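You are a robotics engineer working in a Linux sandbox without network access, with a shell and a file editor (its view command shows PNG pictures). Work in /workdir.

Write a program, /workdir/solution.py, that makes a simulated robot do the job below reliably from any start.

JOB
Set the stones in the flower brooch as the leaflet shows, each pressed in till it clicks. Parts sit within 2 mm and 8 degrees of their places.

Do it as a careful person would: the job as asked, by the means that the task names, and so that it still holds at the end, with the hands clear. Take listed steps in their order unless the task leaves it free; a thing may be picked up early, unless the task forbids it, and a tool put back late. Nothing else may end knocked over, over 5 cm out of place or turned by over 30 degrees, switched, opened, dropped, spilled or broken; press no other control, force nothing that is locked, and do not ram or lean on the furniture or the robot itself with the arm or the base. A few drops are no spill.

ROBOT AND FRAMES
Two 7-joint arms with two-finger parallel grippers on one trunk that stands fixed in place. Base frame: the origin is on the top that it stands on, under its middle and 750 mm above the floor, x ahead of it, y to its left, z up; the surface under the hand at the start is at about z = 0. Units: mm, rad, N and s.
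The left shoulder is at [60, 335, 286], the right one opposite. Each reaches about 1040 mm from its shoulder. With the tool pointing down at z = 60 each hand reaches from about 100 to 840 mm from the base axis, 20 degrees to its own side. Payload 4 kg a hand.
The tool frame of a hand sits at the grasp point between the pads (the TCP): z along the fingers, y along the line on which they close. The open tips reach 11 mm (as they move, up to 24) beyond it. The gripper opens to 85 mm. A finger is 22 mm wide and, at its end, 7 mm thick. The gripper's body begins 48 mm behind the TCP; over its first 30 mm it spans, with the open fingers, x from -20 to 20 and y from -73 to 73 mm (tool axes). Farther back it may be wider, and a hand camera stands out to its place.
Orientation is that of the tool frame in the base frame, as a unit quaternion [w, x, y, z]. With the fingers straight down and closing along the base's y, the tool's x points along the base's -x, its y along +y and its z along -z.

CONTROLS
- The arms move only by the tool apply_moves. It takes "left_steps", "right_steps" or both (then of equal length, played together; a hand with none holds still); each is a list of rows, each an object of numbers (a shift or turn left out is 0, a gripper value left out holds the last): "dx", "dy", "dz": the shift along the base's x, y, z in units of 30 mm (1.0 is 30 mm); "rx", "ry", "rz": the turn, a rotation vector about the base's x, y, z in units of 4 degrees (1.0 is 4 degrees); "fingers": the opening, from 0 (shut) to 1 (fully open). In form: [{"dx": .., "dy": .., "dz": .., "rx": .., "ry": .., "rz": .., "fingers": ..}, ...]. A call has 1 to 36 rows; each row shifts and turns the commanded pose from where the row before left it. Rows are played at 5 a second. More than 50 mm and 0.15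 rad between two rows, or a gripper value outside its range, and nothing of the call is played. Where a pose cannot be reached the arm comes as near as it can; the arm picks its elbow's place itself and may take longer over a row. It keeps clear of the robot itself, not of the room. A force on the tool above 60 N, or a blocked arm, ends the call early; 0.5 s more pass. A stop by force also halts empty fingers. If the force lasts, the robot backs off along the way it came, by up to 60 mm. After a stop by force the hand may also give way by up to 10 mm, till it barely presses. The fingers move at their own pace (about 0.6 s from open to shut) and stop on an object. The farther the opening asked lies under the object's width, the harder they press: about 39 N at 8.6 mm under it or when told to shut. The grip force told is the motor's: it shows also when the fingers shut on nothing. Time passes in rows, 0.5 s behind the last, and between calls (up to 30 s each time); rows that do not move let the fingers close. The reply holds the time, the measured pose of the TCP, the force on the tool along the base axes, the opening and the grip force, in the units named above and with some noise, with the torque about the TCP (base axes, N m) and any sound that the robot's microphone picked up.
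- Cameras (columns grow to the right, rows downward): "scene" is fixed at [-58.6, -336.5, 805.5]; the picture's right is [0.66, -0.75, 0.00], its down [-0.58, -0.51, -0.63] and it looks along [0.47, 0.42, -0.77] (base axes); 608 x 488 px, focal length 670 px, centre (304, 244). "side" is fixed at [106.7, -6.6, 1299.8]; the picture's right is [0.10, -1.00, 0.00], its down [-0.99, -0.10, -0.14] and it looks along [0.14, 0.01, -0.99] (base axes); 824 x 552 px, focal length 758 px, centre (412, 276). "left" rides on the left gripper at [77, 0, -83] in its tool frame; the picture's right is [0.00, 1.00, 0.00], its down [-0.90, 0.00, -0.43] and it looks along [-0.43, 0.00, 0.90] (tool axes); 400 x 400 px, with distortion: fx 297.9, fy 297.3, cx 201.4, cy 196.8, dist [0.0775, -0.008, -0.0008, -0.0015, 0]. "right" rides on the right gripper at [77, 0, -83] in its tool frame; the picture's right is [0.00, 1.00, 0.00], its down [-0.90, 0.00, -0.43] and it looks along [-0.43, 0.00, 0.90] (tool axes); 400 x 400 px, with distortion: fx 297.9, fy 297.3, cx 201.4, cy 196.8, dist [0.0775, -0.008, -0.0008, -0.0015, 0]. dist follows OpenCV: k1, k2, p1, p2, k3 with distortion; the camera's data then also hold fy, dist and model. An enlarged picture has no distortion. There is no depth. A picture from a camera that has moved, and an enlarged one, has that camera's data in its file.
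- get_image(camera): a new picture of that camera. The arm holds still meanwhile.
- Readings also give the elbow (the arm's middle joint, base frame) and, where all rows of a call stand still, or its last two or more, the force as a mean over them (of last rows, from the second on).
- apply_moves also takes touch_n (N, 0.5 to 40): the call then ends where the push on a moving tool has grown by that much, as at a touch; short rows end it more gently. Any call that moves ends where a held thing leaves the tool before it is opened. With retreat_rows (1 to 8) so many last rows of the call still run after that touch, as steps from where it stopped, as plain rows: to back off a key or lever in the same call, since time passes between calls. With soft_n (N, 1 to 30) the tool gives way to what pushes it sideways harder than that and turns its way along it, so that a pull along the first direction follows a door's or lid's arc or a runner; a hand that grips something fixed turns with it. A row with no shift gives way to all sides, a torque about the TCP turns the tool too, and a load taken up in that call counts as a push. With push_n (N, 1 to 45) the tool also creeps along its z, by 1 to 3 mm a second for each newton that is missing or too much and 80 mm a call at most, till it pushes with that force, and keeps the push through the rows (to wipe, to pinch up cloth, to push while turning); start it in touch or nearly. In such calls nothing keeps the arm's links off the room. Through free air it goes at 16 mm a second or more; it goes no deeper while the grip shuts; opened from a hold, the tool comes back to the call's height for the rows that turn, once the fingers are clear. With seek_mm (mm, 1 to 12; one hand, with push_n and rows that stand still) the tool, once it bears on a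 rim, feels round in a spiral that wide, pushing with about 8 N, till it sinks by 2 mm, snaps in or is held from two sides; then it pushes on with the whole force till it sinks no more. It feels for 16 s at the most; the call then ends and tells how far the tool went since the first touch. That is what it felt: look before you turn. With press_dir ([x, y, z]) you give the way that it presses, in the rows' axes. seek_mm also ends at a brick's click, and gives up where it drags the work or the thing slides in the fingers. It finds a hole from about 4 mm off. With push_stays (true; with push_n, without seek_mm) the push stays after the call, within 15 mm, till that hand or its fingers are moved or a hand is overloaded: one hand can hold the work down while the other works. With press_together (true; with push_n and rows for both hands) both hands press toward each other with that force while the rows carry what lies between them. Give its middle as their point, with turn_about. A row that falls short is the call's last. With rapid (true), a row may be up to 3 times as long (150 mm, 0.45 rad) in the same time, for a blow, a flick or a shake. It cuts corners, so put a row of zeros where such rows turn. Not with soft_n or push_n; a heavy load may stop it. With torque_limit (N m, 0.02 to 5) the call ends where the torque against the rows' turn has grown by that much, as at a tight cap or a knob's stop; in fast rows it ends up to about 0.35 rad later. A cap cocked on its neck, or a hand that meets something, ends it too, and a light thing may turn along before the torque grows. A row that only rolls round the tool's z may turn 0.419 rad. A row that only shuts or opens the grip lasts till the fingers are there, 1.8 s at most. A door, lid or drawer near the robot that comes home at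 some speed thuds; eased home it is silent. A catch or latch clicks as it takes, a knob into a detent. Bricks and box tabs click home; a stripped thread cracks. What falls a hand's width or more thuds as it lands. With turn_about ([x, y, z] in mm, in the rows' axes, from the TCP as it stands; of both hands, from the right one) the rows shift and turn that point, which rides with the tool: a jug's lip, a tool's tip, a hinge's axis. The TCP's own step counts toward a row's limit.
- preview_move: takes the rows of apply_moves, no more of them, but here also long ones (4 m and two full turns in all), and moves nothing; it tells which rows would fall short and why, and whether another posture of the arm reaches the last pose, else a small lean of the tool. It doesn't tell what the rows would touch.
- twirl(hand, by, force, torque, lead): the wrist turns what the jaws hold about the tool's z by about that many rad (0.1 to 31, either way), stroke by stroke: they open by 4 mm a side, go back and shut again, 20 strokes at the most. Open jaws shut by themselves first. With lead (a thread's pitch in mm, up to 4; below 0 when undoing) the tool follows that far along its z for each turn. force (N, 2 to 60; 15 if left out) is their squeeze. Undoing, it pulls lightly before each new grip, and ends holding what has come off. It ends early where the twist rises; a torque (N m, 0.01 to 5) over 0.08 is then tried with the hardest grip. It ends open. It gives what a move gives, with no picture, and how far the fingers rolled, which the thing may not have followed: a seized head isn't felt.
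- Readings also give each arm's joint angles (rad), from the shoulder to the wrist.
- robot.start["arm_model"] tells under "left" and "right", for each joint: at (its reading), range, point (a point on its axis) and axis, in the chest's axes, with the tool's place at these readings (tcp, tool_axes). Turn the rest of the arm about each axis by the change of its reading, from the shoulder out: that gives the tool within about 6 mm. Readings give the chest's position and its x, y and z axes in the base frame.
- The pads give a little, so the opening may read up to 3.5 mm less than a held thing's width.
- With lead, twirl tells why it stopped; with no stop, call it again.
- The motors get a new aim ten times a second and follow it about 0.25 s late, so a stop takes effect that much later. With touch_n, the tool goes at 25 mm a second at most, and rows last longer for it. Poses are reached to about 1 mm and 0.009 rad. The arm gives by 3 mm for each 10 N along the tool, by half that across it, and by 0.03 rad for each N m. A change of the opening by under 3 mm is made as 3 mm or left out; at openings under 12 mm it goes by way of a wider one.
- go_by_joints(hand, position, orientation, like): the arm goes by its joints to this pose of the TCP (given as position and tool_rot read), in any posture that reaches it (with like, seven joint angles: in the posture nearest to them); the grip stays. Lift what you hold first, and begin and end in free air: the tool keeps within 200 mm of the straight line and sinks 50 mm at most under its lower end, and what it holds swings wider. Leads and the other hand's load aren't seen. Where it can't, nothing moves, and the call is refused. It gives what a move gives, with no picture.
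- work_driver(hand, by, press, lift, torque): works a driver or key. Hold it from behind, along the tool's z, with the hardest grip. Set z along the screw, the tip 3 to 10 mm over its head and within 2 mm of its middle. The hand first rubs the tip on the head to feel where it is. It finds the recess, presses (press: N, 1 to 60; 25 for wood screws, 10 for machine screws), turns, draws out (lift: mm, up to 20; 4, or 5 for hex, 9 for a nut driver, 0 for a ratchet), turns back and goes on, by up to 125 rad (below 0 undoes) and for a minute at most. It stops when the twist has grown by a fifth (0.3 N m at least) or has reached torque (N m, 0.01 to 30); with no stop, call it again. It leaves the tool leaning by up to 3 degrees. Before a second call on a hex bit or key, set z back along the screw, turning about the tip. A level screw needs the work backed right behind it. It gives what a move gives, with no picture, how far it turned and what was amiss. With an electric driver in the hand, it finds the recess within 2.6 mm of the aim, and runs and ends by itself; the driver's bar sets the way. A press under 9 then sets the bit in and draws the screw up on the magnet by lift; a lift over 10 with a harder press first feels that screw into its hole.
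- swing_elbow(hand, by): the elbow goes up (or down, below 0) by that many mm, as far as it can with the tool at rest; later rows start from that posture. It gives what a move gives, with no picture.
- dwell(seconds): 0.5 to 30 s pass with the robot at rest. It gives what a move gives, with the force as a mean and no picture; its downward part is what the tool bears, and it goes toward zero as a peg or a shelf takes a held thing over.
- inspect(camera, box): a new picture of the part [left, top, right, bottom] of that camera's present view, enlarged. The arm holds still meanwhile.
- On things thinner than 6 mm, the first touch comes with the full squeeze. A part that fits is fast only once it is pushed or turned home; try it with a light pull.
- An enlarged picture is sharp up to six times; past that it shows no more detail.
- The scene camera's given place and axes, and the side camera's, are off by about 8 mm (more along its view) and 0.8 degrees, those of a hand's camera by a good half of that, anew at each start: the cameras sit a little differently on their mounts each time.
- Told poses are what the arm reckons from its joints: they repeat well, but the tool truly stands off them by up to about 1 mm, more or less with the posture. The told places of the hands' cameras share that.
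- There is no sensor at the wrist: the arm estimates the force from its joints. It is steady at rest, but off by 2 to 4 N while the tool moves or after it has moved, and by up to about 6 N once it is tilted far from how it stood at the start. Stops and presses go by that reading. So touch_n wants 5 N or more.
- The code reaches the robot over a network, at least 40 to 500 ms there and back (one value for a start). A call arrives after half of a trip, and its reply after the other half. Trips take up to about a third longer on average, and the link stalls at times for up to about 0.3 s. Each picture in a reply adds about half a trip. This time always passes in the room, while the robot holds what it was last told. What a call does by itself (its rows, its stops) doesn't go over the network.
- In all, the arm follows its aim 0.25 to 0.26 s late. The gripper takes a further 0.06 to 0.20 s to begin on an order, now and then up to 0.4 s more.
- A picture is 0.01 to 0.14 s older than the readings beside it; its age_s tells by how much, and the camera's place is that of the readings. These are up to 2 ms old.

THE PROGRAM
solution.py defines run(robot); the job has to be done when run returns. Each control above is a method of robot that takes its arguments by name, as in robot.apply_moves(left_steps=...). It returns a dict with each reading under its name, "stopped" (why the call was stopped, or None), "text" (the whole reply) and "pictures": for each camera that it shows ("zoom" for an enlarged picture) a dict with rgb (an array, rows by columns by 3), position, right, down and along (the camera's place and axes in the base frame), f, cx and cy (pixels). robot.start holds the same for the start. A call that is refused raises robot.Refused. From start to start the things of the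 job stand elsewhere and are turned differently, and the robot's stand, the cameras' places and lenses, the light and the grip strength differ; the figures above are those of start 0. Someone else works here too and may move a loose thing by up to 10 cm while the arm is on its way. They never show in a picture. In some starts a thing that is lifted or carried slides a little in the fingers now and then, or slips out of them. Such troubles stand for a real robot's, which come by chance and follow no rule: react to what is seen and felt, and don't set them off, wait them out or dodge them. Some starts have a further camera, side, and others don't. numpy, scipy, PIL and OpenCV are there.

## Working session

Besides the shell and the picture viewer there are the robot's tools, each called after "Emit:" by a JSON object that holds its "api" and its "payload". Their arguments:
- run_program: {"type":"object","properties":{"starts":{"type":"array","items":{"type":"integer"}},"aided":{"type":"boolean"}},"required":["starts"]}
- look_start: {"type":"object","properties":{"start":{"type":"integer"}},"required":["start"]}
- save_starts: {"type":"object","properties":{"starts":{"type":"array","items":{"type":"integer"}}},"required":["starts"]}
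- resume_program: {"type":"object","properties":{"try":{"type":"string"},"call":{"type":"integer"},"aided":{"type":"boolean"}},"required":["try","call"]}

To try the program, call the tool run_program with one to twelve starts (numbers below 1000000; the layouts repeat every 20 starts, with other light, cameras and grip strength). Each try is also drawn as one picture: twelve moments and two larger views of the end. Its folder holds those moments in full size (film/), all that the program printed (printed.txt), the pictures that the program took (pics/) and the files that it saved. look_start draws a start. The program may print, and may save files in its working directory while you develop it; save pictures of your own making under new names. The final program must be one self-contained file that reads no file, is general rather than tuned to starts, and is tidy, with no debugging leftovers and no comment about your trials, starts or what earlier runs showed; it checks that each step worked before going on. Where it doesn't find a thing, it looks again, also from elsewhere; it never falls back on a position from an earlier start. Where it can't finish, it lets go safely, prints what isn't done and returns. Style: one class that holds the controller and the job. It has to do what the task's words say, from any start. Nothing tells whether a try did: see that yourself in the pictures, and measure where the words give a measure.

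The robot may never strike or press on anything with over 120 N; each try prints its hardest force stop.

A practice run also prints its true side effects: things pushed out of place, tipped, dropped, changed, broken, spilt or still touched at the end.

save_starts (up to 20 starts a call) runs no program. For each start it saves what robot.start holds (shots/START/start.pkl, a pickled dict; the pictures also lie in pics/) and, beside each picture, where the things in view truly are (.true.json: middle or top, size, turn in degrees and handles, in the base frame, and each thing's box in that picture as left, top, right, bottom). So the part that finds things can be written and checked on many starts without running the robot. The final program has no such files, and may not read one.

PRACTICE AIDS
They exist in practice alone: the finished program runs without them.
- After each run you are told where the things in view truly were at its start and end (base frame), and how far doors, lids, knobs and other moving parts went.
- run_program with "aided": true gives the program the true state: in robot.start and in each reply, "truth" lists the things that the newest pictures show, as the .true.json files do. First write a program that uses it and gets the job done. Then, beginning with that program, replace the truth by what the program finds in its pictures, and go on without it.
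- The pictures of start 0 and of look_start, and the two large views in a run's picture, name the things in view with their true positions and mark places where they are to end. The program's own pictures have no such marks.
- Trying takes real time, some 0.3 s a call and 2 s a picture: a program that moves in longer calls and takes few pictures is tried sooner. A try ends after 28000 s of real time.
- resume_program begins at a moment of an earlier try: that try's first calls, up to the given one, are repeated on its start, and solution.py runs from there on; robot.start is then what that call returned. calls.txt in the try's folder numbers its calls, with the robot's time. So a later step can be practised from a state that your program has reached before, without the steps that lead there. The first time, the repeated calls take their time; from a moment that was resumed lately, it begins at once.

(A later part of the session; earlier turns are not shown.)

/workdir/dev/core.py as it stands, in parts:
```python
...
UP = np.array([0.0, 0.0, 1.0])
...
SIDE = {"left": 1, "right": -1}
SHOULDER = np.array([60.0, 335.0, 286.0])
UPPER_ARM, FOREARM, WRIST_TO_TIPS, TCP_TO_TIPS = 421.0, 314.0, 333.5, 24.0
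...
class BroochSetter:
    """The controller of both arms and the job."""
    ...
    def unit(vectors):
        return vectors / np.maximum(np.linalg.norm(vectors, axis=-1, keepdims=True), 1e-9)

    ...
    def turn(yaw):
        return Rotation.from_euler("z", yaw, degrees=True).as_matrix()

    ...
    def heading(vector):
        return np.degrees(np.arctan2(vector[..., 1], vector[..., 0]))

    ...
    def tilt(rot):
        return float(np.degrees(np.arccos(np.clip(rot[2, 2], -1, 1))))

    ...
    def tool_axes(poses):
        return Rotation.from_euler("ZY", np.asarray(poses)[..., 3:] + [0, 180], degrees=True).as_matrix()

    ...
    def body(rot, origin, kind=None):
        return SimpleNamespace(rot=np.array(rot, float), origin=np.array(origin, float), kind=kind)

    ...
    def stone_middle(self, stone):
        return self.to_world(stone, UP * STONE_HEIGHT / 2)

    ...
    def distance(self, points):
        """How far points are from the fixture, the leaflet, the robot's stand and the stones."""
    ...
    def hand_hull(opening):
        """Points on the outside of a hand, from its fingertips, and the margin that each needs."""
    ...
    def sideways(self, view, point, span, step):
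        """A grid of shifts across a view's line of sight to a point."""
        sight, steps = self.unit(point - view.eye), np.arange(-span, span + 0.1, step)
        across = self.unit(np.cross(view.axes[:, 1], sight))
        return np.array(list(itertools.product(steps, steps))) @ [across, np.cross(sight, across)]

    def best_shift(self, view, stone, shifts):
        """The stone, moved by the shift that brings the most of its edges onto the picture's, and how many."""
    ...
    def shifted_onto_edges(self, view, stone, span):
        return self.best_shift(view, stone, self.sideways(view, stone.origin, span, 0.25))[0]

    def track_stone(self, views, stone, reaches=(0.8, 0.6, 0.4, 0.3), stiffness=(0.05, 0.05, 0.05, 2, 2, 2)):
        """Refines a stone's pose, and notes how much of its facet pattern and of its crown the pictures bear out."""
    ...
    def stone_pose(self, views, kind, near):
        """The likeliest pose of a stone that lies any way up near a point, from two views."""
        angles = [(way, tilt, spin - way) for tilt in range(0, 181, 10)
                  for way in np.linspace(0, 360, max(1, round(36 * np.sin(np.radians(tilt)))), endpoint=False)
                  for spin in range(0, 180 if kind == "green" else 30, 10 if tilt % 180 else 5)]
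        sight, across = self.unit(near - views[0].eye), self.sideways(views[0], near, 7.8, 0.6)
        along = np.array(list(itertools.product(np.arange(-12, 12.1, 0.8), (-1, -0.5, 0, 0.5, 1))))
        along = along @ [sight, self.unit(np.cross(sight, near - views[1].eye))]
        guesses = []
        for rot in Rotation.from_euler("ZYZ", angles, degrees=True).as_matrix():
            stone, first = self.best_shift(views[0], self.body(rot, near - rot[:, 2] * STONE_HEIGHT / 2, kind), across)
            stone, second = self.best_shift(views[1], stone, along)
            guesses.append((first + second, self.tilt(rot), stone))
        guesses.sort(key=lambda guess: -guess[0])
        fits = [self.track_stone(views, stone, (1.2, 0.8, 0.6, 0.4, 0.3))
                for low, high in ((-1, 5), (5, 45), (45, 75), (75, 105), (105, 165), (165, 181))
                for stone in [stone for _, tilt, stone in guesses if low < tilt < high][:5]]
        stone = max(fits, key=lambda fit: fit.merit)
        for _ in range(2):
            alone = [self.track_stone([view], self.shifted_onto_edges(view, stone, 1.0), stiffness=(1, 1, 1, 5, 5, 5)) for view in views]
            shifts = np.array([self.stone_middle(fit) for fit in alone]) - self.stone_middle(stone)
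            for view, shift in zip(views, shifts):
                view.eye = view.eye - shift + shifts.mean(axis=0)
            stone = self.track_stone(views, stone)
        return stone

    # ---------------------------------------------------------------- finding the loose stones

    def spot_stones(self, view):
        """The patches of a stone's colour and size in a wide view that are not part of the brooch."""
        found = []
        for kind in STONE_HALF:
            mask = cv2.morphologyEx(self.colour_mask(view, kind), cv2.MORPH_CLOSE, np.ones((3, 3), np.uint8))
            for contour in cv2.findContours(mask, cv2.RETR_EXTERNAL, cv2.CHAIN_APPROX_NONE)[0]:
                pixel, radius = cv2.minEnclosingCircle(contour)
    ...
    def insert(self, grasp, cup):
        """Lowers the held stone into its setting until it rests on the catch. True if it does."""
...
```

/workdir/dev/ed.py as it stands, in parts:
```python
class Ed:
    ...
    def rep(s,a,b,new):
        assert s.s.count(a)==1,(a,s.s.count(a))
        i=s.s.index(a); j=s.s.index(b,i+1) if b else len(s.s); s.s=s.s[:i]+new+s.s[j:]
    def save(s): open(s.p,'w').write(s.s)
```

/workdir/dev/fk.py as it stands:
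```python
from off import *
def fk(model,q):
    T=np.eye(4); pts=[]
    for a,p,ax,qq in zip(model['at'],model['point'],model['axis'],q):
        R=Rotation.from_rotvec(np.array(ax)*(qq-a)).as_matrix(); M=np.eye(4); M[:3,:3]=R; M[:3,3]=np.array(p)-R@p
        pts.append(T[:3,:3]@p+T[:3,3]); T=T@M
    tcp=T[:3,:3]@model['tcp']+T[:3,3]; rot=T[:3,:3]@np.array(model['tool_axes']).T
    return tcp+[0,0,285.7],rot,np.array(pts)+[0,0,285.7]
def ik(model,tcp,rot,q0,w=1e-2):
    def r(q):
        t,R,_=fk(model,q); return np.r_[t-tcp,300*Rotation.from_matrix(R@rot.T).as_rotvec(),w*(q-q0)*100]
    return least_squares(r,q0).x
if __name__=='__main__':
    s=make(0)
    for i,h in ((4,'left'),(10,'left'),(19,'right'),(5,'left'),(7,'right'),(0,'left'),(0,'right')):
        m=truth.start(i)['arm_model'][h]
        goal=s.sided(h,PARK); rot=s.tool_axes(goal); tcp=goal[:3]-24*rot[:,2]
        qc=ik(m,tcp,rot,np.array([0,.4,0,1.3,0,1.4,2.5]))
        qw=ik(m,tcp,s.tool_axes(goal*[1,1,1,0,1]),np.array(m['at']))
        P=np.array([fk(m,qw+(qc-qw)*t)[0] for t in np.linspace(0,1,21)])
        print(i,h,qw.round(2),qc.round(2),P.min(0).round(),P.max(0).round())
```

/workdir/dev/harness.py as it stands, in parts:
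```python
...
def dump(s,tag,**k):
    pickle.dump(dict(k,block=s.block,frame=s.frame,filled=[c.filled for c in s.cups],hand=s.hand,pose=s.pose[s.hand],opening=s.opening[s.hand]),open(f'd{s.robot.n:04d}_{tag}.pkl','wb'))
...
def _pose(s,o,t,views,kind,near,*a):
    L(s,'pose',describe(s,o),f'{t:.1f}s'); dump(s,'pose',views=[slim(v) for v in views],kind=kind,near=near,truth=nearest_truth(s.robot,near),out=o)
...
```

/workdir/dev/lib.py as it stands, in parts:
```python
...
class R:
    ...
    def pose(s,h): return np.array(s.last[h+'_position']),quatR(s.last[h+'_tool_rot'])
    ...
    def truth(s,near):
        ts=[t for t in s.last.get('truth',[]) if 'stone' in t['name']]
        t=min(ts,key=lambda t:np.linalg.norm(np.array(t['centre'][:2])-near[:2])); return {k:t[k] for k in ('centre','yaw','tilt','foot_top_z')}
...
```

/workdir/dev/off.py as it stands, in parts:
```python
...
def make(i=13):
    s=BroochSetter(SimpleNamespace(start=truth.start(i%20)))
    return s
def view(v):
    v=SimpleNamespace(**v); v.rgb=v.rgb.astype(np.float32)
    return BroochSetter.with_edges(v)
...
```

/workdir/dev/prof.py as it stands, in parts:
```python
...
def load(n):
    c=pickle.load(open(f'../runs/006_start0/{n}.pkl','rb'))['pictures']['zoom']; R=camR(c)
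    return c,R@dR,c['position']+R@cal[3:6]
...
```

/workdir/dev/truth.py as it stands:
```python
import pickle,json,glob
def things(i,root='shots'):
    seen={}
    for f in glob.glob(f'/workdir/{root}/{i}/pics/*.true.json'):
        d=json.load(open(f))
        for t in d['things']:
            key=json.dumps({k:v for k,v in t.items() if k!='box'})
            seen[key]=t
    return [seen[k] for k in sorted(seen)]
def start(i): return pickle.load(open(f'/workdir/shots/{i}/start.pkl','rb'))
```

```bash
cd /workdir && sed -n '/^\[86\] == try/,/^\[471\]/p' runs/015_start6/log.txt | grep -v feel | cut -c1-200; cat dev/off.py
```

```text
[86] == try 0 pink True filled t=116
[93] pose pink mid [442.3 -14.7   6.1] tilt 0 yaw 23 low -0.2 merit 92/0.75 | truth [[443.0, -16.0, 6.0], 173.0, 0] 2.0s
[94]   plan ('left', [446.2, -15.2, 4.3, -7.2, 0.0], 28.0, 'SET', [277.7, 69.2, 36.7, 119.9, 0.0], 0.0) 0.1s
[97]    pre shift [ 0.25 -0.14  0.2 ] pink mid [442.5 -14.9   6.4] tilt 0 yaw 23 low 0.2 merit 93/0.74 | truth [[443.0, -16.0, 6.0], 173.0, 0]
[100]   pick [3.26 0.01 4.33] 17.8 16.6
[101]      apply_moves ['stopped in row 17 (left hand): the held thing left the tool; the commanded pose is now the measured one']
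[101] MOVE FAILED left [270.3 101.2  58.  119.9   0. ] at [278.8  77.6  63.9  90.3   0.4] [0.942, 0.424, 0.12, 2.194, -0.103, 0.522, 0.82]
[101] TRAVEL FAILED left [270.3 101.2  58.  119.9   0. ] from [278.8  77.6  63.9  90.3   0.4]
[101]   INSERT FAILED 12.9
[103] == try 1 pink False  t=143
[110] pose pink mid [279.5  65.8  37.6] tilt 179 yaw 164 low 31.3 merit 36/0.00 | truth [[281.0, 65.0, 37.0], -75.0, 180] 2.0s
[111]   plan ('left', [286.3, 67.6, 44.7, 14.2, -45.0], 28.0, 'PUT', [339.1, -89.3, 18.9, 30.0, 38.0], 13.8) 1.3s
[114]    pre shift [0.02 0.1  0.02] pink mid [279.5  65.9  37.6] tilt 179 yaw 164 low 31.3 merit 41/0.37 | truth [[281.0, 65.0, 37.0], -75.0, 180]
[117]   pick [ 5.83  0.04 -5.14] 17.8 16.2
[121] == try 1 pink True  t=173
[129] pose pink mid [ 325.  -100.    18.5] tilt 179 yaw -69 low 12.2 merit 38/0.00 | truth [[325.0, -100.0, 18.0], -39.0, 180] 2.1s
[130]   plan ('right', [331.1, -104.9, 20.5, -38.9, -45.0], 28.0, 'PUT', [300.9, 155.1, 19.8, -45.0, 45.0], 11.0) 1.4s
[133]    pre shift [-0.02  0.06 -0.26] pink mid [325.  -99.9  18.1] tilt 180 yaw -69 low 11.8 merit 71/0.89 | truth [[325.0, -100.0, 18.0], -39.0, 180]
[136]   pick [ 3.14  0.   -8.68] 17.8 17.1
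[140] == try 1 pink True  t=209
[144] EXAMINE FAILED pink [299. 157.  19.] -1.0
[144] == try 1 pink False  t=213
[149] survey ('right', 0) pink[ 321 -154] purple[327 -20] purple[ 182 -159] green[485 -95] green[489  86] green[247 -98] purple[333 288] amber[408 273] green[487  71] amber[482  87]
[155] survey ('left', 0) pink[ 320 -154] purple[325 -20] purple[ 182 -159] green[ 485 -108] green[489  86] green[244 -97] purple[333 288] amber[410 273] green[487  72] amber[482  87] pink[287 167]
[163] pose pink mid [289.  166.7  19.2] tilt 179 yaw 123 low 12.8 merit 36/0.00 | truth [[289.0, 167.0, 18.0], -27.0, 180] 2.3s
[164]   plan ('right', [294.9, 165.5, 22.8, -191.8, 52.0], 27.4, 'PUT', [260.9, 155.1, 18.8, -195.0, -38.0], 10.5) 1.3s
[167]    pre shift [ 0.11  0.48 -0.06] pink mid [289.1 167.2  18.5] tilt 179 yaw 123 low 12.2 merit 40/0.00 | truth [[289.0, 167.0, 18.0], -27.0, 180]
[170]   pick [-2.54  0.01 -5.29] 17.1 21.2
[174] == try 1 pink True  t=272
[181] pose pink mid [257.2 157.3  21.7] tilt 90 yaw 75 low 12.9 merit 54/0.86 | truth [[256.0, 157.0, 21.0], -105.0, 90] 2.2s
[182]   plan ('right', [256.8, 157.4, 17.2, -15.0, -20.0], 27.6, 'PUT', [260.9, 190.1, 20.7, -30.0, 52.0], 3.0) 2.2s
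[185]    pre shift [-0.16 -0.44  0.07] pink mid [257.  156.9  21.1] tilt 90 yaw 74 low 12.3 merit 80/0.55 | truth [[256.0, 157.0, 21.0], -105.0, 90]
[188]   pick [-8.08 -0.01 -2.13] 17.1 20.6
[192] == try 1 pink True  t=306
[199] pose pink mid [267.9 186.2  18.5] tilt 0 yaw 17 low 12.2 merit 81/0.72 | truth [[267.0, 186.0, 18.0], 167.0, 0] 2.1s
[200]   plan ('right', [267.9, 186.2, 16.4, -12.7, 0.0], 28.0, 'SET', [281.3, 65.1, 36.7, -30.0, 0.0], 0.0) 0.1s
[203]    pre shift [-0.38  0.08 -0.11] pink mid [267.5 186.2  18.2] tilt 0 yaw 17 low 11.9 merit 112/0.95 | truth [[267.0, 186.0, 18.0], 167.0, 0]
[206]   pick [ 0.31 -0.01  3.83] 17.8 17.9
[208]    frame True [0.41 1.93 0.03] [-0.02 -0.03  1.4 ] 135
[209]    grip shift [-0.25 -0.14 -0.18] pink mid [342.7  29.1  60. ] tilt 0 yaw 0 low 53.8 merit 97/0.84 | truth [[342.0, 29.0, 59.0], 150.0, 0]
[215]    cup [1. 0. 0.] pink mid [282.1  65.8  38.9] tilt 0 yaw 120 low 32.6 merit 97/0.79 | truth [[281.0, 66.0, 39.0], 150.0, 0] 
[219]      apply_moves ['heard: snap']
[221] == try 1 pink True filled t=347
[228] pose pink mid [ 320.8 -153.9   18.7] tilt 0 yaw 13 low 12.4 merit 94/0.84 | truth [[320.0, -154.0, 18.0], -17.0, 0] 2.2s
[229]   plan ('right', [320.8, -153.9, 16.4, -76.8, 0.0], 28.0, 'SET', [307.0, 23.3, 36.9, -88.6, 0.0], 0.0) 0.1s
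[232]    pre shift [-0.13 -0.04  0.06] pink mid [ 320.6 -153.9   18.4] tilt 0 yaw 13 low 12.2 merit 97/0.81 | truth [[320.0, -154.0, 18.0], -17.0, 0]
[235]   pick [0.   0.02 3.48] 17.8 16.7
[237]    frame True [1.16 1.62 0.1 ] [-0.02  0.05  0.95] 117
[238]    grip shift [ 0.94  0.38 -0.3 ] pink mid [308.6  -8.   60. ] tilt 1 yaw 1 low 53.6 merit 95/0.79 | truth [[308.0, -9.0, 59.0], -28.0, 0]
[244]    cup [ 0.1 -0.5 -0.2] pink mid [307.7  22.4  38.7] tilt 0 yaw 91 low 32.5 merit 105/0.82 | truth [[307.0, 22.0, 39.0], -29.0, 0] 
[248]      apply_moves ['heard: snap']
[250] == try 2 pink True filled t=388
[257] pose purple mid [326.7 -20.   18.5] tilt 0 yaw -3 low 12.3 merit 98/0.89 | truth [[326.0, -20.0, 18.0], 87.0, 0] 2.3s
[258]   plan ('right', [326.5, -24.0, 16.4, -92.6, 0.0], 28.0, 'SET', [306.6, 84.4, 37.0, -269.0, 0.0], 0.0) 0.2s
[261]    pre shift [-0.07  0.28 -0.06] purple mid [326.6 -19.7  18.3] tilt 0 yaw -3 low 12.0 merit 101/0.93 | truth [[326.0, -20.0, 18.0], 87.0, 0]
[264]   pick [4.59 0.03 4.62] 17.8 18.1
[265]      apply_moves ['stopped in row 9 (right hand): the held thing left the tool; the commanded pose is now the measured one']
[265] MOVE FAILED right [ 306.1  113.3   58.  -269.     0. ] at [ 343.5 -162.    94.4 -137.     0.2] [-0.04, 0.459, -0.744, 2.143, 0.471, 0.7, -0.269]
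[265] TRAVEL FAILED right [ 306.1  113.3   58.  -269.     0. ] from [ 343.5 -162.    94.4 -137.     0.2]
[265]   INSERT FAILED 13.3
[267] == try 3 purple False  t=413
[271] EXAMINE FAILED purple [ 346. -159.   19.] -1.0
[271] == try 3 purple False  t=417
[276] survey ('right', 0) purple[ 182 -159] green[487 -95] green[489  87] green[247 -98] purple[333 288] amber[410 273] green[487  72] amber[482  87] purple[ 342 -122]
[284] pose purple mid [ 342.6 -121.1   18.7] tilt 0 yaw 12 low 12.5 merit 89/0.75 | truth [[342.0, -121.0, 18.0], 102.0, 0] 2.2s
[285]   plan ('right', [343.8, -117.3, 16.4, -107.7, 0.0], 28.0, 'SET', [306.6, 84.4, 37.0, -89.0, 0.0], 0.0) 0.1s
[288]    pre shift [-2.26  3.69 -1.56] purple mid [ 340.3 -117.4   16.8] tilt 0 yaw 12 low 10.6 merit -53/0.00 | truth [[286.0, -124.0, 18.0], 113.0, 0]
[288]   pick FAILED 27.6 0.0
[288] == try 3 purple False  t=443
[296] pose purple mid [ 180.3 -157.9   18.6] tilt 0 yaw -0 low 12.3 merit 86/0.78 | truth [[181.0, -159.0, 18.0], -90.0, 0] 2.2s
[297]   plan ('left', [183.7, -155.9, 16.4, 29.9, 0.0], 28.0, 'SET', [304.9, 85.1, 37.1, 90.9, 0.0], 0.0) 0.2s
[300]    pre shift [ 0.18 -0.08  0.1 ] purple mid [ 180.4 -158.    18.4] tilt 0 yaw -0 low 12.2 merit 102/0.87 | truth [[181.0, -159.0, 18.0], -90.0, 0]
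[303]   pick [4.32 0.   4.19] 17.8 16.7
[305]    frame True [ 1.36  1.83 -0.02] [0.   0.03 0.97] 105
[306]    grip shift [-0.77  0.68  0.37] purple mid [303.2 110.7  60.8] tilt 0 yaw 61 low 54.5 merit 95/0.80 | truth [[304.0, 110.0, 60.0], -29.0, 0]
[312]    cup [ 0.7  0.4 -0.3] purple mid [305.9  81.6  38.6] tilt 0 yaw 92 low 32.3 merit 99/0.83 | truth [[307.0, 81.0, 39.0], -28.0, 0] 
[318]      apply_moves ['heard: snap']
[320] == try 3 purple True filled t=495
[327] pose purple mid [ 285.1 -123.6   18.9] tilt 0 yaw 23 low 12.6 merit 90/0.81 | truth [[286.0, -124.0, 18.0], 113.0, 0] 1.9s
[328]   plan ('left', [282.7, -126.8, 16.5, 53.4, 0.0], 28.0, 'SET', [277.5, 35.7, 37.0, 30.9, 0.0], 0.0) 0.1s
[331]    pre shift [0.53 0.04 0.19] purple mid [ 285.6 -123.5   18.6] tilt 0 yaw 23 low 12.3 merit 99/0.81 | truth [[286.0, -124.0, 18.0], 113.0, 0]
[334]   pick [-3.58 -0.03  4.74] 17.8 17.2
[336]    frame True [ 2.1   1.84 -0.1 ] [0.02 0.01 0.76] 139
[337]    grip shift [-1.15  1.2  -0.19] purple mid [344.1  77.3  59. ] tilt 0 yaw 1 low 52.8 merit 100/0.80 | truth [[345.0, 76.0, 59.0], 91.0, 0]
[343]    cup [ 0.5 -0.6 -0.4] purple mid [282.1  37.3  38.5] tilt 0 yaw 91 low 32.2 merit 89/0.75 | truth [[283.0, 36.0, 39.0], 91.0, 0] 
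[347]      apply_moves ['heard: snap']
[349] == try 4 purple True filled t=534
[356] pose purple mid [333.  289.6  19.1] tilt 0 yaw 7 low 12.8 merit 82/0.70 | truth [[334.0, 289.0, 18.0], 68.0, 0] 2.1s
[357]   plan ('left', [336.7, 288.1, 16.5, 157.4, 0.0], 28.0, 'SET', [334.9, 36.5, 36.9, 150.7, 0.0], 0.0) 0.1s
[360]    pre shift [ 0.01 -0.08  0.01] purple mid [333.1 289.6  18.5] tilt 0 yaw 7 low 12.2 merit 82/0.65 | truth [[334.0, 289.0, 18.0], 68.0, 0]
[363]   pick [-3.81 -0.02  4.27] 17.8 16.3
[364]      apply_moves ['stopped in row 12 (left hand): the held thing left the tool; the commanded pose is now the measured one']
[364] MOVE FAILED left [269.4  73.3  58.  150.7   0. ] at [269.1  74.3  57.8 150.6  -0.3] [0.805, 0.447, -0.105, 2.189, 0.099, 0.517, -0.473]
[364] TRAVEL FAILED left [269.4  73.3  58.  150.7   0. ] from [269.1  74.3  57.8 150.6  -0.3]
[364]   INSERT FAILED 12.9
[366] == try 5 purple False  t=559
[373] pose purple mid [272.   78.8  34.8] tilt 93 yaw 64 low 25.8 merit 3/0.49 | truth [[283.0, 65.0, 37.0], 149.0, 0] 2.1s
[373] EXAMINE FAILED purple [266.  76.  35.] -1.0
[373] == try 5 purple False  t=566
[378] EXAMINE FAILED purple [ 343. -121.   18.] 0.25
[378] == try 5 purple False  t=579
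[383] survey ('right', 0) green[487 -95] green[489  87] green[247 -98] amber[410 273] green[487  72] amber[482  87] purple[279 132]
[391] pose purple mid [277.8 131.1  18.5] tilt 179 yaw 170 low 12.2 merit 38/0.00 | truth [[277.0, 131.0, 18.0], -100.0, 180] 2.0s
[392]   plan ('right', [279.2, 138.8, 19.6, -279.9, -38.0], 28.1, 'PUT', [260.9, 155.1, 20.7, -195.0, 52.0], 11.9) 1.3s
[396]    pre shift [ 0.71 -0.18 -0.19] purple mid [278.6 130.9  18.2] tilt 179 yaw 170 low 11.9 merit 16/0.00 | truth [[277.0, 131.0, 18.0], -100.0, 180]
[399]   pick [ 2.79 -0.07 -9.01] 17.8 16.9
[404] == try 5 purple True  t=634
[411] pose purple mid [275.3 153.5  18.4] tilt 180 yaw 62 low 12.1 merit 37/0.00 | truth [[274.0, 153.0, 18.0], 2.0, 180] 2.0s
[412]   plan ('right', [281.2, 152.1, 22.6, -193.0, 52.0], 27.4, 'PUT', [260.9, 155.1, 18.8, -195.0, -38.0], 10.8) 1.2s
[415]    pre shift [-0.18  0.02 -0.08] purple mid [275.2 153.5  18.2] tilt 180 yaw 62 low 12.0 merit 42/0.00 | truth [[274.0, 153.0, 18.0], 2.0, 180]
[418]   pick [-2.74  0.04 -6.16] 17.1 21.3
[422] == try 5 purple True  t=664
[429] pose purple mid [257.5 156.4  21.2] tilt 90 yaw 76 low 12.5 merit 55/0.80 | truth [[256.0, 156.0, 21.0], 76.0, 90] 1.9s
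[430]   plan ('right', [257.2, 156.5, 17.0, -14.4, -20.0], 27.4, 'PUT', [220.9, 190.1, 20.7, -15.0, 52.0], 3.1) 1.8s
[433]    pre shift [-0.5  -0.58 -0.3 ] purple mid [257.  155.8  20.5] tilt 90 yaw 75 low 11.8 merit 88/0.65 | truth [[256.0, 156.0, 21.0], 76.0, 90]
[436]   pick [-7.82  0.06 -1.14] 17.1 21.0
[440] == try 5 purple True  t=698
[447] pose purple mid [228.1 187.5  18.9] tilt 0 yaw -0 low 12.6 merit 87/0.77 | truth [[227.0, 188.0, 18.0], 150.0, 0] 2.1s
[448]   plan ('right', [231.6, 189.5, 16.5, 29.6, 0.0], 28.0, 'SET', [336.6, 35.9, 36.8, -29.2, 0.0], 0.0) 0.1s
[451]    pre shift [ 0.22 -0.14  0.1 ] purple mid [228.4 187.4  18.5] tilt 0 yaw -0 low 12.2 merit 108/0.87 | truth [[227.0, 188.0, 18.0], 150.0, 0]
[454]   pick [ 4.08 -0.    3.73] 17.8 18.4
[456]    frame True [2.83 0.54 0.08] [-0.02 -0.01  0.18] 100
[457]    grip shift [ 0.5  -0.25  0.38] purple mid [358.5  23.5  60.3] tilt 0 yaw -59 low 54.0 merit 94/0.81 | truth [[358.0, 24.0, 60.0], 91.0, 0]
[463]    cup [-0.2  0.2 -0.6] purple mid [333.5  36.5  38.4] tilt 0 yaw 121 low 32.1 merit 101/0.83 | truth [[333.0, 37.0, 39.0], 91.0, 0] 
[469]      apply_moves ['heard: snap']
[471] == try 5 purple True filled t=746
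import sys,pickle,numpy as np,cv2
sys.path.insert(0,'/workdir/dev')
from types import SimpleNamespace
import truth
from core import *
np.set_printoptions(suppress=True,linewidth=200)
def make(i=13):
    s=BroochSetter(SimpleNamespace(start=truth.start(i%20)))
    return s
def view(v):
    v=SimpleNamespace(**v); v.rgb=v.rgb.astype(np.float32)
    return BroochSetter.with_edges(v)
def bgr(v,k=1):
    im=np.clip(v.rgb,0,255).astype(np.uint8)[:,:,::-1].copy()
    return cv2.resize(im,None,fx=k,fy=k,interpolation=cv2.INTER_CUBIC) if k!=1 else im
def grid(ims,n,path='/workdir/dev/v.png'):
    ims=list(ims); ims+=[ims[0]*0]*(-len(ims)%n)
    cv2.imwrite(path,np.vstack([np.hstack(ims[i:i+n]) for i in range(0,len(ims),n)]))
```

```bash
cd /workdir/dev && cat > t_clear.py <<'E'
from off import *
d=pickle.load(open('/workdir/runs/015_start15/d0274_pre.pkl','rb'))
s=make(15); s.block=d['block']; s.frame=d['frame']; s.leaflet=SimpleNamespace(way=s.turn(0.5)[:,0],foot=166.0)
for p in ([260,154,21,-30,52],[260,154,39,-30,52],[304,128,61,-30,52],[359,97,110,-30,52],[260,154,110,-30,52],[404,-188,269,-96,-14]):
    p=np.array(p,float); pts,m=s.hand_hull(26); w=pts@s.tool_axes(p).T+p[:3]; dd=s.distance(w)-m
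    print(p,dd.min().round(1),w[dd.argmin()].round(),pts[dd.argmin()].round())
E
python3 t_clear.py; python3 - <<'E'
import sys; sys.path.insert(0,'/workdir/dev')
import truth,numpy as np
m=truth.start(15)['arm_model']['right']
for k,v in m.items(): print(k,np.round(v,2).tolist())
E
grep -n preview /workdir/runs/015_start15/calls.txt | head -3; sed -n 1,12p /workdir/runs/015_start15/calls.txt | cut -c1-250
```

```text
[260. 154.  21. -30.  52.] 0.3 [272. 162.  12.] [-11.  13.  -0.]
[260. 154.  39. -30.  52.] 18.3 [272. 162.  30.] [-11.  13.  -0.]
[304. 128.  61. -30.  52.] -4.5 [563.  10. 234.] [ -38.   28. -330.]
[359.  97. 110. -30.  52.] -9.9 [609. -47. 276.] [ -47.    0. -330.]
[260. 154. 110. -30.  52.] 55.9 [519.  36. 283.] [ -38.   28. -330.]
[ 404. -188.  269.  -96.  -14.] 132.9 [ 472. -158.  334.] [ 20.  64. -72.]
at [-0.64, 0.57, -1.29, 1.55, 0.55, 1.44, 2.47]
range [[-3.05, 3.05], [-2.2, 2.2], [-3.05, 3.05], [0.03, 2.53], [-3.05, 3.05], [-2.04, 2.04], [-3.05, 3.05]]
point [[60.0, -330.0, -128.3], [56.8, -334.3, 0.0], [143.4, -407.4, 177.4], [230.7, -470.9, 358.1], [389.0, -337.4, 333.3], [470.8, -271.6, 319.1], [470.8, -271.4, 151.6]]
axis [[0.0, 0.0, 1.0], [0.6, 0.8, 0.0], [-0.43, 0.32, -0.84], [-0.48, 0.71, 0.52], [-0.77, -0.62, 0.13], [-0.62, 0.78, 0.0], [-0.0, -0.0, 1.0]]
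9:9 17.2 s preview_move
12:12 19.6 s preview_move
15:15 22.4 s preview_move
1 1.0 s apply_moves
2 3.3 s apply_moves
3 6.1 s go_by_joints
4 7.3 s apply_moves
5 9.0 s apply_moves
6 13.3 s go_by_joints
7 16.3 s apply_moves
8 16.4 s inspect
9 17.2 s preview_move
10 19.3 s apply_moves
11 19.4 s inspect
12 19.6 s preview_moveTraceback (most recent call last):
  File "<stdin>", line 4, in <module>
    return _wrapfunc(a, 'round', decimals=decimals, out=out)
    return _wrapit(obj, method, *args, **kwds)
    result = getattr(arr, method)(*args, **kwds)
numpy._core._exceptions._UFuncOutputCastingError: Cannot cast ufunc 'multiply' output from dtype('float64') to dtype('bool') with casting rule 'same_kind'
```

```bash
cd /workdir/dev && cat > t_joints.py <<'E'
from off import *
from fk import fk
import glob,re
s=make(15)
rows=[]
for f in sorted(glob.glob('/workdir/runs/*/joints.txt')):
    for l in open(f):
        m=re.match(r'(\d+) (\w+) \[(.*?)\] \[(.*?)\]',l)
        rows.append((f.split('/')[-2],int(m[1]),m[2],np.array(m[3].split(),float),np.array(m[4].split(','),float)))
def model(hand,pose):
    rot=s.tool_axes(pose); span=pose[:3]-WRIST_TO_TIPS*rot[:,2]-SHOULDER*[1,SIDE[hand],1]
    L=np.linalg.norm(span); along=span/L; ahead=(UPPER_ARM**2-FOREARM**2+L**2)/(2*L)
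    up=s.unit(UP-along*along[2]); elbow=along*ahead+up*np.sqrt(max(UPPER_ARM**2-ahead**2,0))
    fore=s.unit(span-elbow); n=np.cross(along,up); inner=np.cross(fore,n)
    z=rot[:,2]
    return np.degrees(np.arctan2(z@inner,z@fore)),np.degrees(np.arcsin(z@n))*SIDE[hand]
out=[]
for r in rows:
    a,b=model(r[2],r[3]); out.append((a,b,*r[4]))
out=np.array(out); print(len(out))
idx=np.argsort(out[:,0])
seen=set()
for i in idx[:200]:
    k=(rows[i][0],rows[i][1]//8)
    if k in seen: continue
    seen.add(k); print(rows[i][0],rows[i][1],rows[i][2],rows[i][3],out[i,:2].round(),rows[i][4].round(2))
    if len(seen)>40: break
print('negative joint 6:')
for i in np.flatnonzero(out[:,7]<0.1): print(rows[i][0],rows[i][1],rows[i][2],rows[i][3],out[i,:2].round(),rows[i][4].round(2))
E
python3 t_joints.py | cut -c1-170 | head -90
```

```text
2849
015_start6 397 right [ 280.  139.   19. -280.  -38.] [-28.  15.] [ 0.36  1.   -0.88  2.25 -0.59 -0.6  -1.87]
014_start2 149 left [458.  64.   9.  11. -45.] [-10. -43.] [1.22 0.87 0.19 2.18 1.79 0.62 0.08]
015_start15 253 right [ 442.  316.   10. -154.   52.] [ -6. -36.] [ 1.47  1.12  0.3   1.46 -1.57 -0.43  0.74]
013_start4 390 right [ 275.   46.   46. -165.   30.] [  6. -27.] [ 1.97  0.72  0.81  2.25 -0.42  0.09 -0.69]
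013_start4 392 right [ 270.   44.   58. -165.   30.] [  8. -27.] [ 2.02  0.7   0.86  2.25 -0.41  0.13 -0.7 ]
014_start2 119 left [365. 115.  58. 180.  15.] [ 14. -11.] [ 1.09  0.46  0.42  2.29 -0.03  0.24 -0.7 ]
015_start6 361 left [337. 288.  17. 157.   0.] [14. -0.] [ 0.07  0.51 -0.09  2.39  0.17  0.26  0.08]
014_start5 249 left [333. 250.  18.  61.   0.] [15. -0.] [ 0.39  0.5   0.14  2.38 -0.26  0.27  2.06]
015_start12 221 right [ 354. -288.   16.  -39.    0.] [16. -0.] [-0.07  0.54 -0.28  2.33  0.46  0.32  1.85]
014_start2 186 right [ 342. -220.   16.  -76.    0.] [17. -0.] [ 0.61  0.54  0.33  2.32 -0.52  0.36  2.  ]
015_start6 69 left [303. 151.  16.  39.   0.] [17. -0.] [ 0.56  0.53 -0.09  2.32  0.14  0.3   1.7 ]
014_start7 140 right [ 360. -261.   16.  -85.    0.] [18. -0.] [ 0.27  0.53  0.05  2.31 -0.06  0.3   1.48]
015_start15 118 left [324. 174.  16. 129.   0.] [18. -0.] [ 0.52  0.52 -0.01  2.31 -0.01  0.3   0.37]
015_start17 159 right [ 296. -129.   16. -264.    0.] [18.  0.] [ 1.16  0.59  0.62  2.32 -0.83  0.46 -1.32]
015_start11 197 right [ 227. -118.   37. -150.   -0.] [18.  0.] [ 1.    0.42  0.13  2.41 -0.17  0.32 -0.2 ]
015_start17 129 right [ 354. -220.   16.  -79.    0.] [18. -0.] [ 0.25  0.55 -0.13  2.27  0.18  0.34  1.24]
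015_start6 233 right [ 321. -154.   16.  -77.    0.] [19. -0.] [ 0.02  0.71 -0.79  2.26  0.99  0.58  0.22]
015_start3 127 right [ 336. -171.   16.  -79.    0.] [19. -0.] [ 0.57  0.54  0.07  2.26 -0.11  0.35  1.35]
014_start2 127 left [441. 106.  35.  31. -45.] [ 20. -45.] [1.09 0.82 0.   2.06 1.26 0.84 0.36]
014_start7 261 left [337. 164.  17.  48.   0.] [20. -0.] [ 0.19  0.6  -0.47  2.24  0.66  0.43  1.11]
014_start2 274 left [394. 243.   4. 128.   0.] [20. -0.] [ 0.04  0.63 -0.28  2.18  0.44  0.39  0.22]
014_start2 171 left [ 340. -225.   21.   60.   52.] [20. 51.] [ 0.17  1.34 -0.97  1.53  0.05  0.47  1.55]
015_start11 204 right [ 230. -115.   43. -150.   -0.] [20.  0.] [ 1.01  0.41  0.14  2.39 -0.16  0.36 -0.22]
015_start16 70 right [ 318. -126.   16.  -84.    0.] [20. -0.] [ 0.68  0.55  0.02  2.24 -0.03  0.35  1.04]
015_start6 115 left [286.  68.  45.  14. -45.] [ 21. -43.] [1.84 0.78 0.37 2.29 1.06 0.59 0.31]
013_start4 444 left [290. -54.  15.  60.  20.] [21. 19.] [ 0.87  0.69  0.13  2.01 -0.92  0.55  2.15]
015_start3 342 left [ 251. -106.   17.  105.   10.] [21.  2.] [ 1.04  0.67 -0.13  1.94  0.15  0.36  0.04]
014_start2 100 left [317. 120.  17. 100.   0.] [21. -0.] [ 0.57  0.56 -0.15  2.22  0.23  0.38  0.48]
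015_start15 120 left [324. 174.  34. 129.   0.] [22. -0.] [ 0.52  0.47 -0.01  2.3  -0.01  0.37  0.37]
015_start17 234 right [172. 155.  20.  15. -45.] [ 22. -45.] [ 1.7   0.91 -0.2   1.87  1.32  0.99  0.45]
015_start11 189 right [ 354. -162.   16. -136.    0.] [22. -0.] [ 0.57  0.56  0.07  2.2  -0.1   0.39  0.37]
014_start19 161 right [ 420. -322.    4. -330.    0.] [22.  0.] [ 0.7   0.83  1.    2.17 -1.07  0.77 -1.61]
013_start4 278 right [311. 247.  35. -75.  28.] [22. 21.] [ 0.69  0.9  -0.48  1.57  0.02  0.41  0.87]
015_start17 161 right [ 296. -129.   34. -264.    0.] [22.  0.] [ 1.22  0.55  0.7   2.31 -0.75  0.51 -1.39]
015_start16 260 right [ 422. -345.    4.  -58.    0.] [22. -0.] [-0.    0.61  0.07  2.14 -0.13  0.38  2.31]
015_start11 226 right [ 283. -117.   37.  -31.   -0.] [22. -0.] [ 0.48  0.5  -0.37  2.28  0.44  0.43  1.38]
015_start11 218 right [148.   3.  16. -33.   0.] [23. -0.] [ 1.08  0.6  -0.31  2.18  0.42  0.43  0.83]
015_start11 257 right [ 256. -100.   41.  -61.   -0.] [23. -0.] [ 0.66  0.47 -0.27  2.29  0.31  0.42  0.89]
014_start2 303 left [301.  82.  17. 183.   0.] [23.  0.] [ 0.77  0.57 -0.04  2.18  0.05  0.39 -0.89]
014_start7 210 right [ 227.  -68.   37. -152.   -0.] [23.  0.] [ 1.25  0.48  0.32  2.28 -0.36  0.43 -0.14]
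015_start3 129 right [ 336. -171.   34.  -79.    0.] [23. -0.] [ 0.6   0.48  0.11  2.26 -0.13  0.41  1.38]
negative joint 6:
013_start4 390 right [ 275.   46.   46. -165.   30.] [  6. -27.] [ 1.97  0.72  0.81  2.25 -0.42  0.09 -0.69]
015_start15 251 right [ 416.  303.   34. -154.   52.] [ -5. -38.] [ 1.52  1.04  0.31  1.55 -1.58 -0.46  0.72]
015_start15 253 right [ 442.  316.   10. -154.   52.] [ -6. -36.] [ 1.47  1.12  0.3   1.46 -1.57 -0.43  0.74]
015_start15 255 right [ 425.  307.   28. -154.   52.] [ -5. -37.] [ 1.5   1.06  0.3   1.52 -1.58 -0.45  0.74]
015_start15 256 right [ 261.  155.   37. -195.  -38.] [68. 33.] [ 0.36  1.3  -1.1   1.28 -2.7  -1.18  1.64]
015_start15 257 right [ 262.  156.   19. -195.  -38.] [67. 33.] [ 0.37  1.33 -1.09  1.28 -2.68 -1.16  1.65]
015_start15 259 right [ 292.  147.   59. -195.  -38.] [75. 32.] [ 0.33  1.29 -1.13  1.21 -2.7  -1.27  1.67]
015_start15 260 right [ 404. -188.  269.  -96.  -14.] [ 81. -11.] [-0.2   1.01 -1.86  1.58 -2.17 -2.05  3.06]
015_start15 261 right [ 404. -188.  269.  -96.  -14.] [ 81. -11.] [-0.2   1.01 -1.86  1.58 -2.17 -2.05  3.06]
015_start15 262 right [ 404. -191.  270.  -96.  -14.] [ 81. -11.] [-0.21  1.01 -1.86  1.58 -2.17 -2.05  3.06]
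015_start6 395 right [ 275.  116.   49. -280.  -38.] [-26.  16.] [ 0.3   0.9  -0.92  2.31 -0.62 -0.55 -1.88]
015_start6 397 right [ 280.  139.   19. -280.  -38.] [-28.  15.] [ 0.36  1.   -0.88  2.25 -0.59 -0.6  -1.87]
015_start6 399 right [ 278.  127.   37. -280.  -38.] [-26.  15.] [ 0.33  0.94 -0.9   2.28 -0.61 -0.56 -1.87]
```

```bash
cd /workdir/dev && cat ed.py && cat show.py && cat t_pose.py && python3 show.py 2 ../runs/015_start3/d0391_pose.pkl
```

```text
class Ed:
    def __init__(s,path='/workdir/dev/core.py'): s.p=path; s.s=open(path).read()
    def sub(s,a,b):
        assert s.s.count(a)==1,(a,s.s.count(a)); s.s=s.s.replace(a,b)
    def rep(s,a,b,new):
        assert s.s.count(a)==1,(a,s.s.count(a))
        i=s.s.index(a); j=s.s.index(b,i+1) if b else len(s.s); s.s=s.s[:i]+new+s.s[j:]
    def save(s): open(s.p,'w').write(s.s)
from off import *
# python3 show.py N dumpfile... : draws the fitted wireframes on the dumped views
def wire(s,im,v,st,kind,col):
    R=s.stone_rings(kind); P=s.project(v,s.to_world(st,R))
    for ring in P:
        for p in ring: cv2.circle(im,tuple(int(round(x)) for x in p),1,col,-1)
ims=[]
s=make(0)
for f in sys.argv[2:]:
    d=pickle.load(open(f,'rb'))
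    for v in d['views']:
        v=view(v); im=bgr(v)
        if d.get('out') is not None: wire(s,im,v,d['out'],d['kind'],(0,255,0))
        if 'ok' in d:
            s.frame=d['frame']; s.block=d['block']
            for c,fl in zip(s.cups,d['filled']): c.filled=fl
            v.gold=s.goldness(v); p,n,o,w=s.frame_edges(v,s.frame,0.8)
            for q,ww in zip(s.project(v,p),w): cv2.circle(im,tuple(int(round(x)) for x in q),1,(0,255,0) if ww>.3 else (0,0,255),-1)
        im=cv2.resize(im,(400,400)); cv2.putText(im,f.split('_start')[-1][:-4],(5,18),0,.55,(0,255,255),2); ims.append(im)
grid(ims,int(sys.argv[1]))
from off import *
import glob,time
s=make(0)
orig=BroochSetter.track_stone; FITS=[]
def tr(self,views,*a,**k):
    o=orig(self,views,*a,**k)
    if len(views)>1: FITS.append(o)
    return o
BroochSetter.track_stone=tr
for pat in sys.argv[1:]:
  for f in sorted(glob.glob(pat+'/d*_pose.pkl')):
    d=pickle.load(open(f,'rb')); views=[view(v) for v in d['views']]; FITS.clear(); s.block=d['block']; s.frame=d['frame']
    for c,fl in zip(s.cups,d['filled']): c.filled=fl
    st=s.stone_pose(views,d['kind'],d['near']); T=d['truth']
    if st is None: print(f[-22:],'None',T); continue
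    wrong=[x for x in FITS if x.rot[:,2]@st.rot[:,2]<0.9]; w=max(wrong,key=lambda x:x.merit)
    bad=T and abs(s.tilt(st.rot)-T[2])>4
    if bad or st.merit<30 or w.merit>0.5*st.merit or (s.tilt(st.rot)<30 and st.crown<0.5):
        print(f.split('start')[1][:-9],d['hand'][0],d['kind'],'merit',round(st.merit),'crown',round(st.crown,2),'tilt',round(s.tilt(st.rot)),'true',T and T[2],'| rival',round(w.merit),round(w.crown,2),round(s.tilt(w.rot)),'grain',round(float(views[0].grain),3),'BAD' if bad else '')
```

View /workdir/dev/v.png

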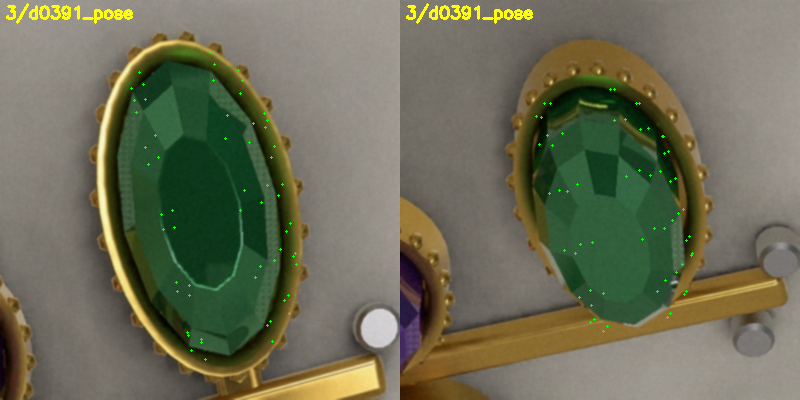

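```bash
cd /workdir/dev && cat > t_one.py <<'E'
from off import *
s=make(0)
orig=BroochSetter.track_stone; FITS=[]
def tr(self,views,st,*a,**k):
    o=orig(self,views,st,*a,**k)
    if len(views)>1: FITS.append((st,o))
    return o
BroochSetter.track_stone=tr
d=pickle.load(open(sys.argv[1],'rb')); views=[view(v) for v in d['views']]; s.block=d['block']; s.frame=d['frame']
print(d['near'],d['truth'],[v.grain for v in views],[v.eye for v in views])
st=s.stone_pose(views,d['kind'],d['near'])
for a,o in FITS: print(s.stone_middle(a).round(1),round(s.tilt(a.rot)),round(s.heading(a.rot[:,0])),'->',s.stone_middle(o).round(1),round(s.tilt(o.rot)),round(s.heading(o.rot[:,0])),round(o.merit),round(o.crown,2))
views=[view(v) for v in d['views']]
T=d['truth']; t=s.body(s.turn(T[1]),np.array(T[0])-[0,0,6.25],d['kind'])
for v in views:
    b,sc=s.best_shift(v,t,s.sideways(v,t.origin,4,.25)); o=orig(s,[v],b,stiffness=(1,1,1,5,5,5)); print('single',s.stone_middle(b).round(1),round(float(sc),2),s.stone_middle(o).round(1),round(o.merit),round(o.crown,2))
    print('  near offset across',np.cross(s.unit(d['near']-v.eye),s.stone_middle(b)-d['near']).round(1))
E
python3 t_one.py ../runs/015_start3/d0391_pose.pkl
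```

```text
[199.45498157 -23.14186347  38.        ] [[200.0, -22.0, 39.0], 89.0, 0] [np.float32(0.11295567), np.float32(0.11042969)] [array([202.02992615, -26.21015261, 219.64158069]), array([ 172.81922305, -134.81493427,  199.61220278])]
[198.6 -22.3  38.8] 0 90 -> [198.6 -22.3  39. ] 0 89 29 0.34
[198.6 -22.3  38.8] 0 85 -> [198.8 -22.5  39. ] 2 87 12 0.25
[198.8 -21.7  38.8] 0 95 -> [198.7 -22.1  38.7] 2 91 10 0.24
[198.8 -24.2  39.6] 0 105 -> [199.  -24.2  39.9] 3 105 1 0.2
[197.7 -19.6  35.7] 0 80 -> [198.1 -20.   36. ] 4 78 -6 0.1
[199.2 -22.5  39.6] 10 90 -> [199.3 -22.6  39. ] 6 87 16 0.28
[198.8 -21.8  40.4] 10 90 -> [199.  -21.6  39.9] 8 88 4 0.24
[198.2 -21.6  39.6] 10 90 -> [198.4 -21.7  38.5] 4 90 13 0.29
[197.8 -22.8  40.4] 10 90 -> [198.3 -22.5  39.3] 8 89 7 0.22
[197.8 -23.3  38. ] 10 90 -> [198.3 -23.5  40.5] 2 89 30 0.32
[197.1 -20.6  35.7] 50 84 -> [197.5 -20.9  35.9] 54 83 13 0.4
[200.2 -20.8  35.6] 50 96 -> [200.  -20.9  35.9] 56 95 16 0.4
[196.7 -22.4  38.1] 50 90 -> [197.2 -22.6  38.5] 56 89 26 0.42
[199.2 -22.5  38.8] 60 90 -> [199.6 -22.6  38.7] 60 89 13 0.36
[197.  -21.3  38.9] 50 79 -> [197.6 -21.4  38.4] 55 78 17 0.4
[197.9 -21.5  33.2] 90 90 -> [197.8 -21.4  33.2] 89 90 18 0.47
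[196.7 -23.6  34.8] 80 100 -> [197.  -23.4  35.1] 84 96 17 0.5
[200.2 -20.8  35.6] 100 99 -> [200.1 -21.   35.5] 103 97 17 0.57
[196.9 -21.8  36.5] 90 90 -> [196.9 -22.3  38.2] 90 89 28 0.57
[201.  -16.6  29.3] 90 -60 -> [201.1 -16.5  29.6] 93 -62 15 0.56
[198.9 -20.5  33.3] 160 -90 -> [199.  -20.1  33.3] 158 -91 15 0.0
[199.8 -22.6  37.2] 140 90 -> [199.5 -22.9  37.6] 145 88 16 0.0
[199.1 -22.4  35.6] 160 -88 -> [199.5 -22.4  35.5] 157 -88 13 0.0
[197.3 -24.3  26.8] 160 -88 -> [197.7 -24.1  26.9] 164 -92 12 0.0
[197.6 -23.3  38. ] 160 90 -> [197.7 -23.5  38.1] 162 91 17 0.0
[198.  -22.1  35.6] 170 -90 -> [198.7 -22.1  35.3] 170 -91 5 0.0
[198.5 -22.9  37.2] 180 90 -> [198.6 -22.4  36.3] 179 89 11 0.0
[199.2 -21.8  34.8] 170 -90 -> [199.5 -22.2  34.9] 172 -92 17 0.0
[197.9 -22.   26. ] 170 -90 -> [198.4 -22.   26.5] 173 -93 9 0.0
[196.5 -25.4  30.8] 170 -80 -> [196.4 -25.6  30.2] 168 -81 15 0.0
[198.3 -23.5  40.5] 2 89 -> [198.9 -23.1  40.5] 1 89 63 0.51
[198.9 -23.1  40.5] 1 89 -> [198.9 -23.1  40.5] 1 89 64 0.5
single [199.5 -22.9  39. ] 3.25 [199.5 -22.8  39. ] 57 0.53
  near offset across [ 0.3 -0.  -0. ]
single [198.4 -22.   38.7] 3.77 [198.6 -22.1  38.7] 71 0.55
  near offset across [1.3 0.7 0.7]
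```

```bash
cd /workdir/dev && cp core.py core_v15.py && python3 - <<'E'
from ed import Ed
e=Ed()
e.rep('''        fits = [self.track_stone(views, stone, (1.2, 0.8, 0.6, 0.4, 0.3))
''','''    # ---------------------------------------------------------------- finding the loose stones''','''        rivals = []
        for low, high in ((-1, 5), (5, 45), (45, 75), (75, 105), (105, 165), (165, 181)):
            starts = [stone for _, tilt, stone in guesses if low < tilt < high][:5]
            fits = [self.track_stone(views, stone, (1.2, 0.8, 0.6, 0.4, 0.3)) for stone in starts]
            rivals.append(self.reconciled(views, max(fits, key=lambda fit: fit.merit)))
        return max(rivals, key=lambda fit: fit.merit)

    def reconciled(self, views, stone):
        """A stone's pose, refined with the cameras shifted by the little that their views of it disagree."""
        views = [SimpleNamespace(**vars(view)) for view in views]
        for _ in range(2):
            alone = [self.track_stone([view], self.shifted_onto_edges(view, stone, 1.0), stiffness=(1, 1, 1, 5, 5, 5)) for view in views]
            shifts = np.array([self.stone_middle(fit) for fit in alone]) - self.stone_middle(stone)
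            for view, shift in zip(views, shifts):
                view.eye = view.eye - shift + shifts.mean(axis=0)
            stone = self.track_stone(views, stone)
        return stone

''')
e.save()
E
cat > t_pose2.py <<'E'
from off import *
import glob,importlib,core_v15
from multiprocessing import Pool
cv2.setNumThreads(1)
s=make(0); old=core_v15.BroochSetter(s.robot)
orig=BroochSetter.reconciled; FITS=[]
def tr(self,*a):
    o=orig(self,*a); FITS.append(o); return o
BroochSetter.reconciled=tr
def views_of(d):
    vs=[view(v) for v in d['views']]; off=np.mean([v.eye-v.told_eye for v in vs],axis=0)
    for v in vs: v.eye=v.told_eye+off
    return vs
def one(f):
    d=pickle.load(open(f,'rb')); FITS.clear(); T=d['truth']
    st=s.stone_pose(views_of(d),d['kind'],d['near']); o=d['out']
    wrong=[x for x in FITS if x.rot[:,2]@st.rot[:,2]<0.9]; w=max(wrong,key=lambda x:x.merit)
    there=bool(T) and np.linalg.norm(np.array(T[0])-s.stone_middle(st))<6
    bad=there and abs(s.tilt(st.rot)-T[2])>4
    oldbad=there and o is not None and abs(s.tilt(o.rot)-T[2])>4
    return dict(f=f.split('runs/')[1][:-9],kind=d['kind'],merit=st.merit,crown=st.crown,tilt=s.tilt(st.rot),true=T and T[2],there=there,bad=bad,oldbad=oldbad,old=o and o.merit,rival=w.merit,rtilt=s.tilt(w.rot),err=T and s.stone_middle(st)-T[0])
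if __name__=='__main__':
    fs=[f for p in sys.argv[1:] for f in sorted(glob.glob(p+'/d*_pose.pkl'))]
    with Pool(4) as P: R=P.map(one,fs,1)
    pickle.dump(R,open('pose2.pkl','wb')); print(len(R))
    for r in R:
        if r['bad'] or r['oldbad'] or not r['there'] or r['merit']<32 or r['rival']>0.7*r['merit']:
            print(r['f'],r['kind'],'merit %.0f (old %.0f) crown %.2f tilt %.0f true'%(r['merit'],r['old'] or 0,r['crown'],r['tilt']),r['true'],'rival %.0f @%.0f'%(r['rival'],r['rtilt']),'' if r['there'] else 'ABSENT','BAD' if r['bad'] else '','OLDBAD' if r['oldbad'] else '')
E
nproc; ls ../runs | tr '\n' ' '; time OMP_NUM_THREADS=1 OPENBLAS_NUM_THREADS=1 python3 t_pose2.py '../runs/01[2345]_start*'
```

```text
2
002_start0 003_start0 004_start0 005_start0 006_start0 007_start13 008_start13 009_start0 010_start0 010_start1 010_start13 010_start9 011_start13 011_start17 011_start18 011_start4 012_start10 012_start19 012_start4 013_start10 013_start4 014_start14 014_start19 014_start2 014_start5 014_start7 015_start11 015_start12 015_start15 015_start16 015_start17 015_start3 015_start6 015_start8 189
013_start10/d0268 purple merit 13 (old 11) crown 0.48 tilt 101 true 0 rival 10 @144 ABSENT  
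013_start4/d0209 purple merit 12 (old 12) crown 0.60 tilt 111 true 0 rival 8 @5 ABSENT  
013_start4/d0422 amber merit 10 (old 11) crown 0.47 tilt 106 true 0 rival 10 @140 ABSENT  
013_start4/d0524 green merit 13 (old 10) crown 0.87 tilt 122 true 115 rival 11 @161 ABSENT  
013_start4/d0605 green merit 23 (old 23) crown 0.00 tilt 145 true 145 rival 13 @172   
014_start7/d0064 pink merit 33 (old 41) crown 0.51 tilt 4 true 0 rival 29 @179   
015_start16/d0200 purple merit 40 (old 39) crown 0.70 tilt 91 true 0 rival 32 @67 ABSENT  
015_start3/d0391 green merit 63 (old 29) crown 0.54 tilt 0 true 0 rival 27 @91   OLDBAD
015_start6/d0110 pink merit 36 (old 36) crown 0.00 tilt 179 true 180 rival 30 @104   
015_start6/d0373 purple merit 1 (old 3) crown 0.13 tilt 117 true 0 rival -0 @103 ABSENT  
015_start8/d0126 pink merit 12 (old 12) crown 0.35 tilt 0 true 0 rival 9 @177 ABSENT  
real	6m41.891s
user	13m16.417s
sys	0m1.512s
```

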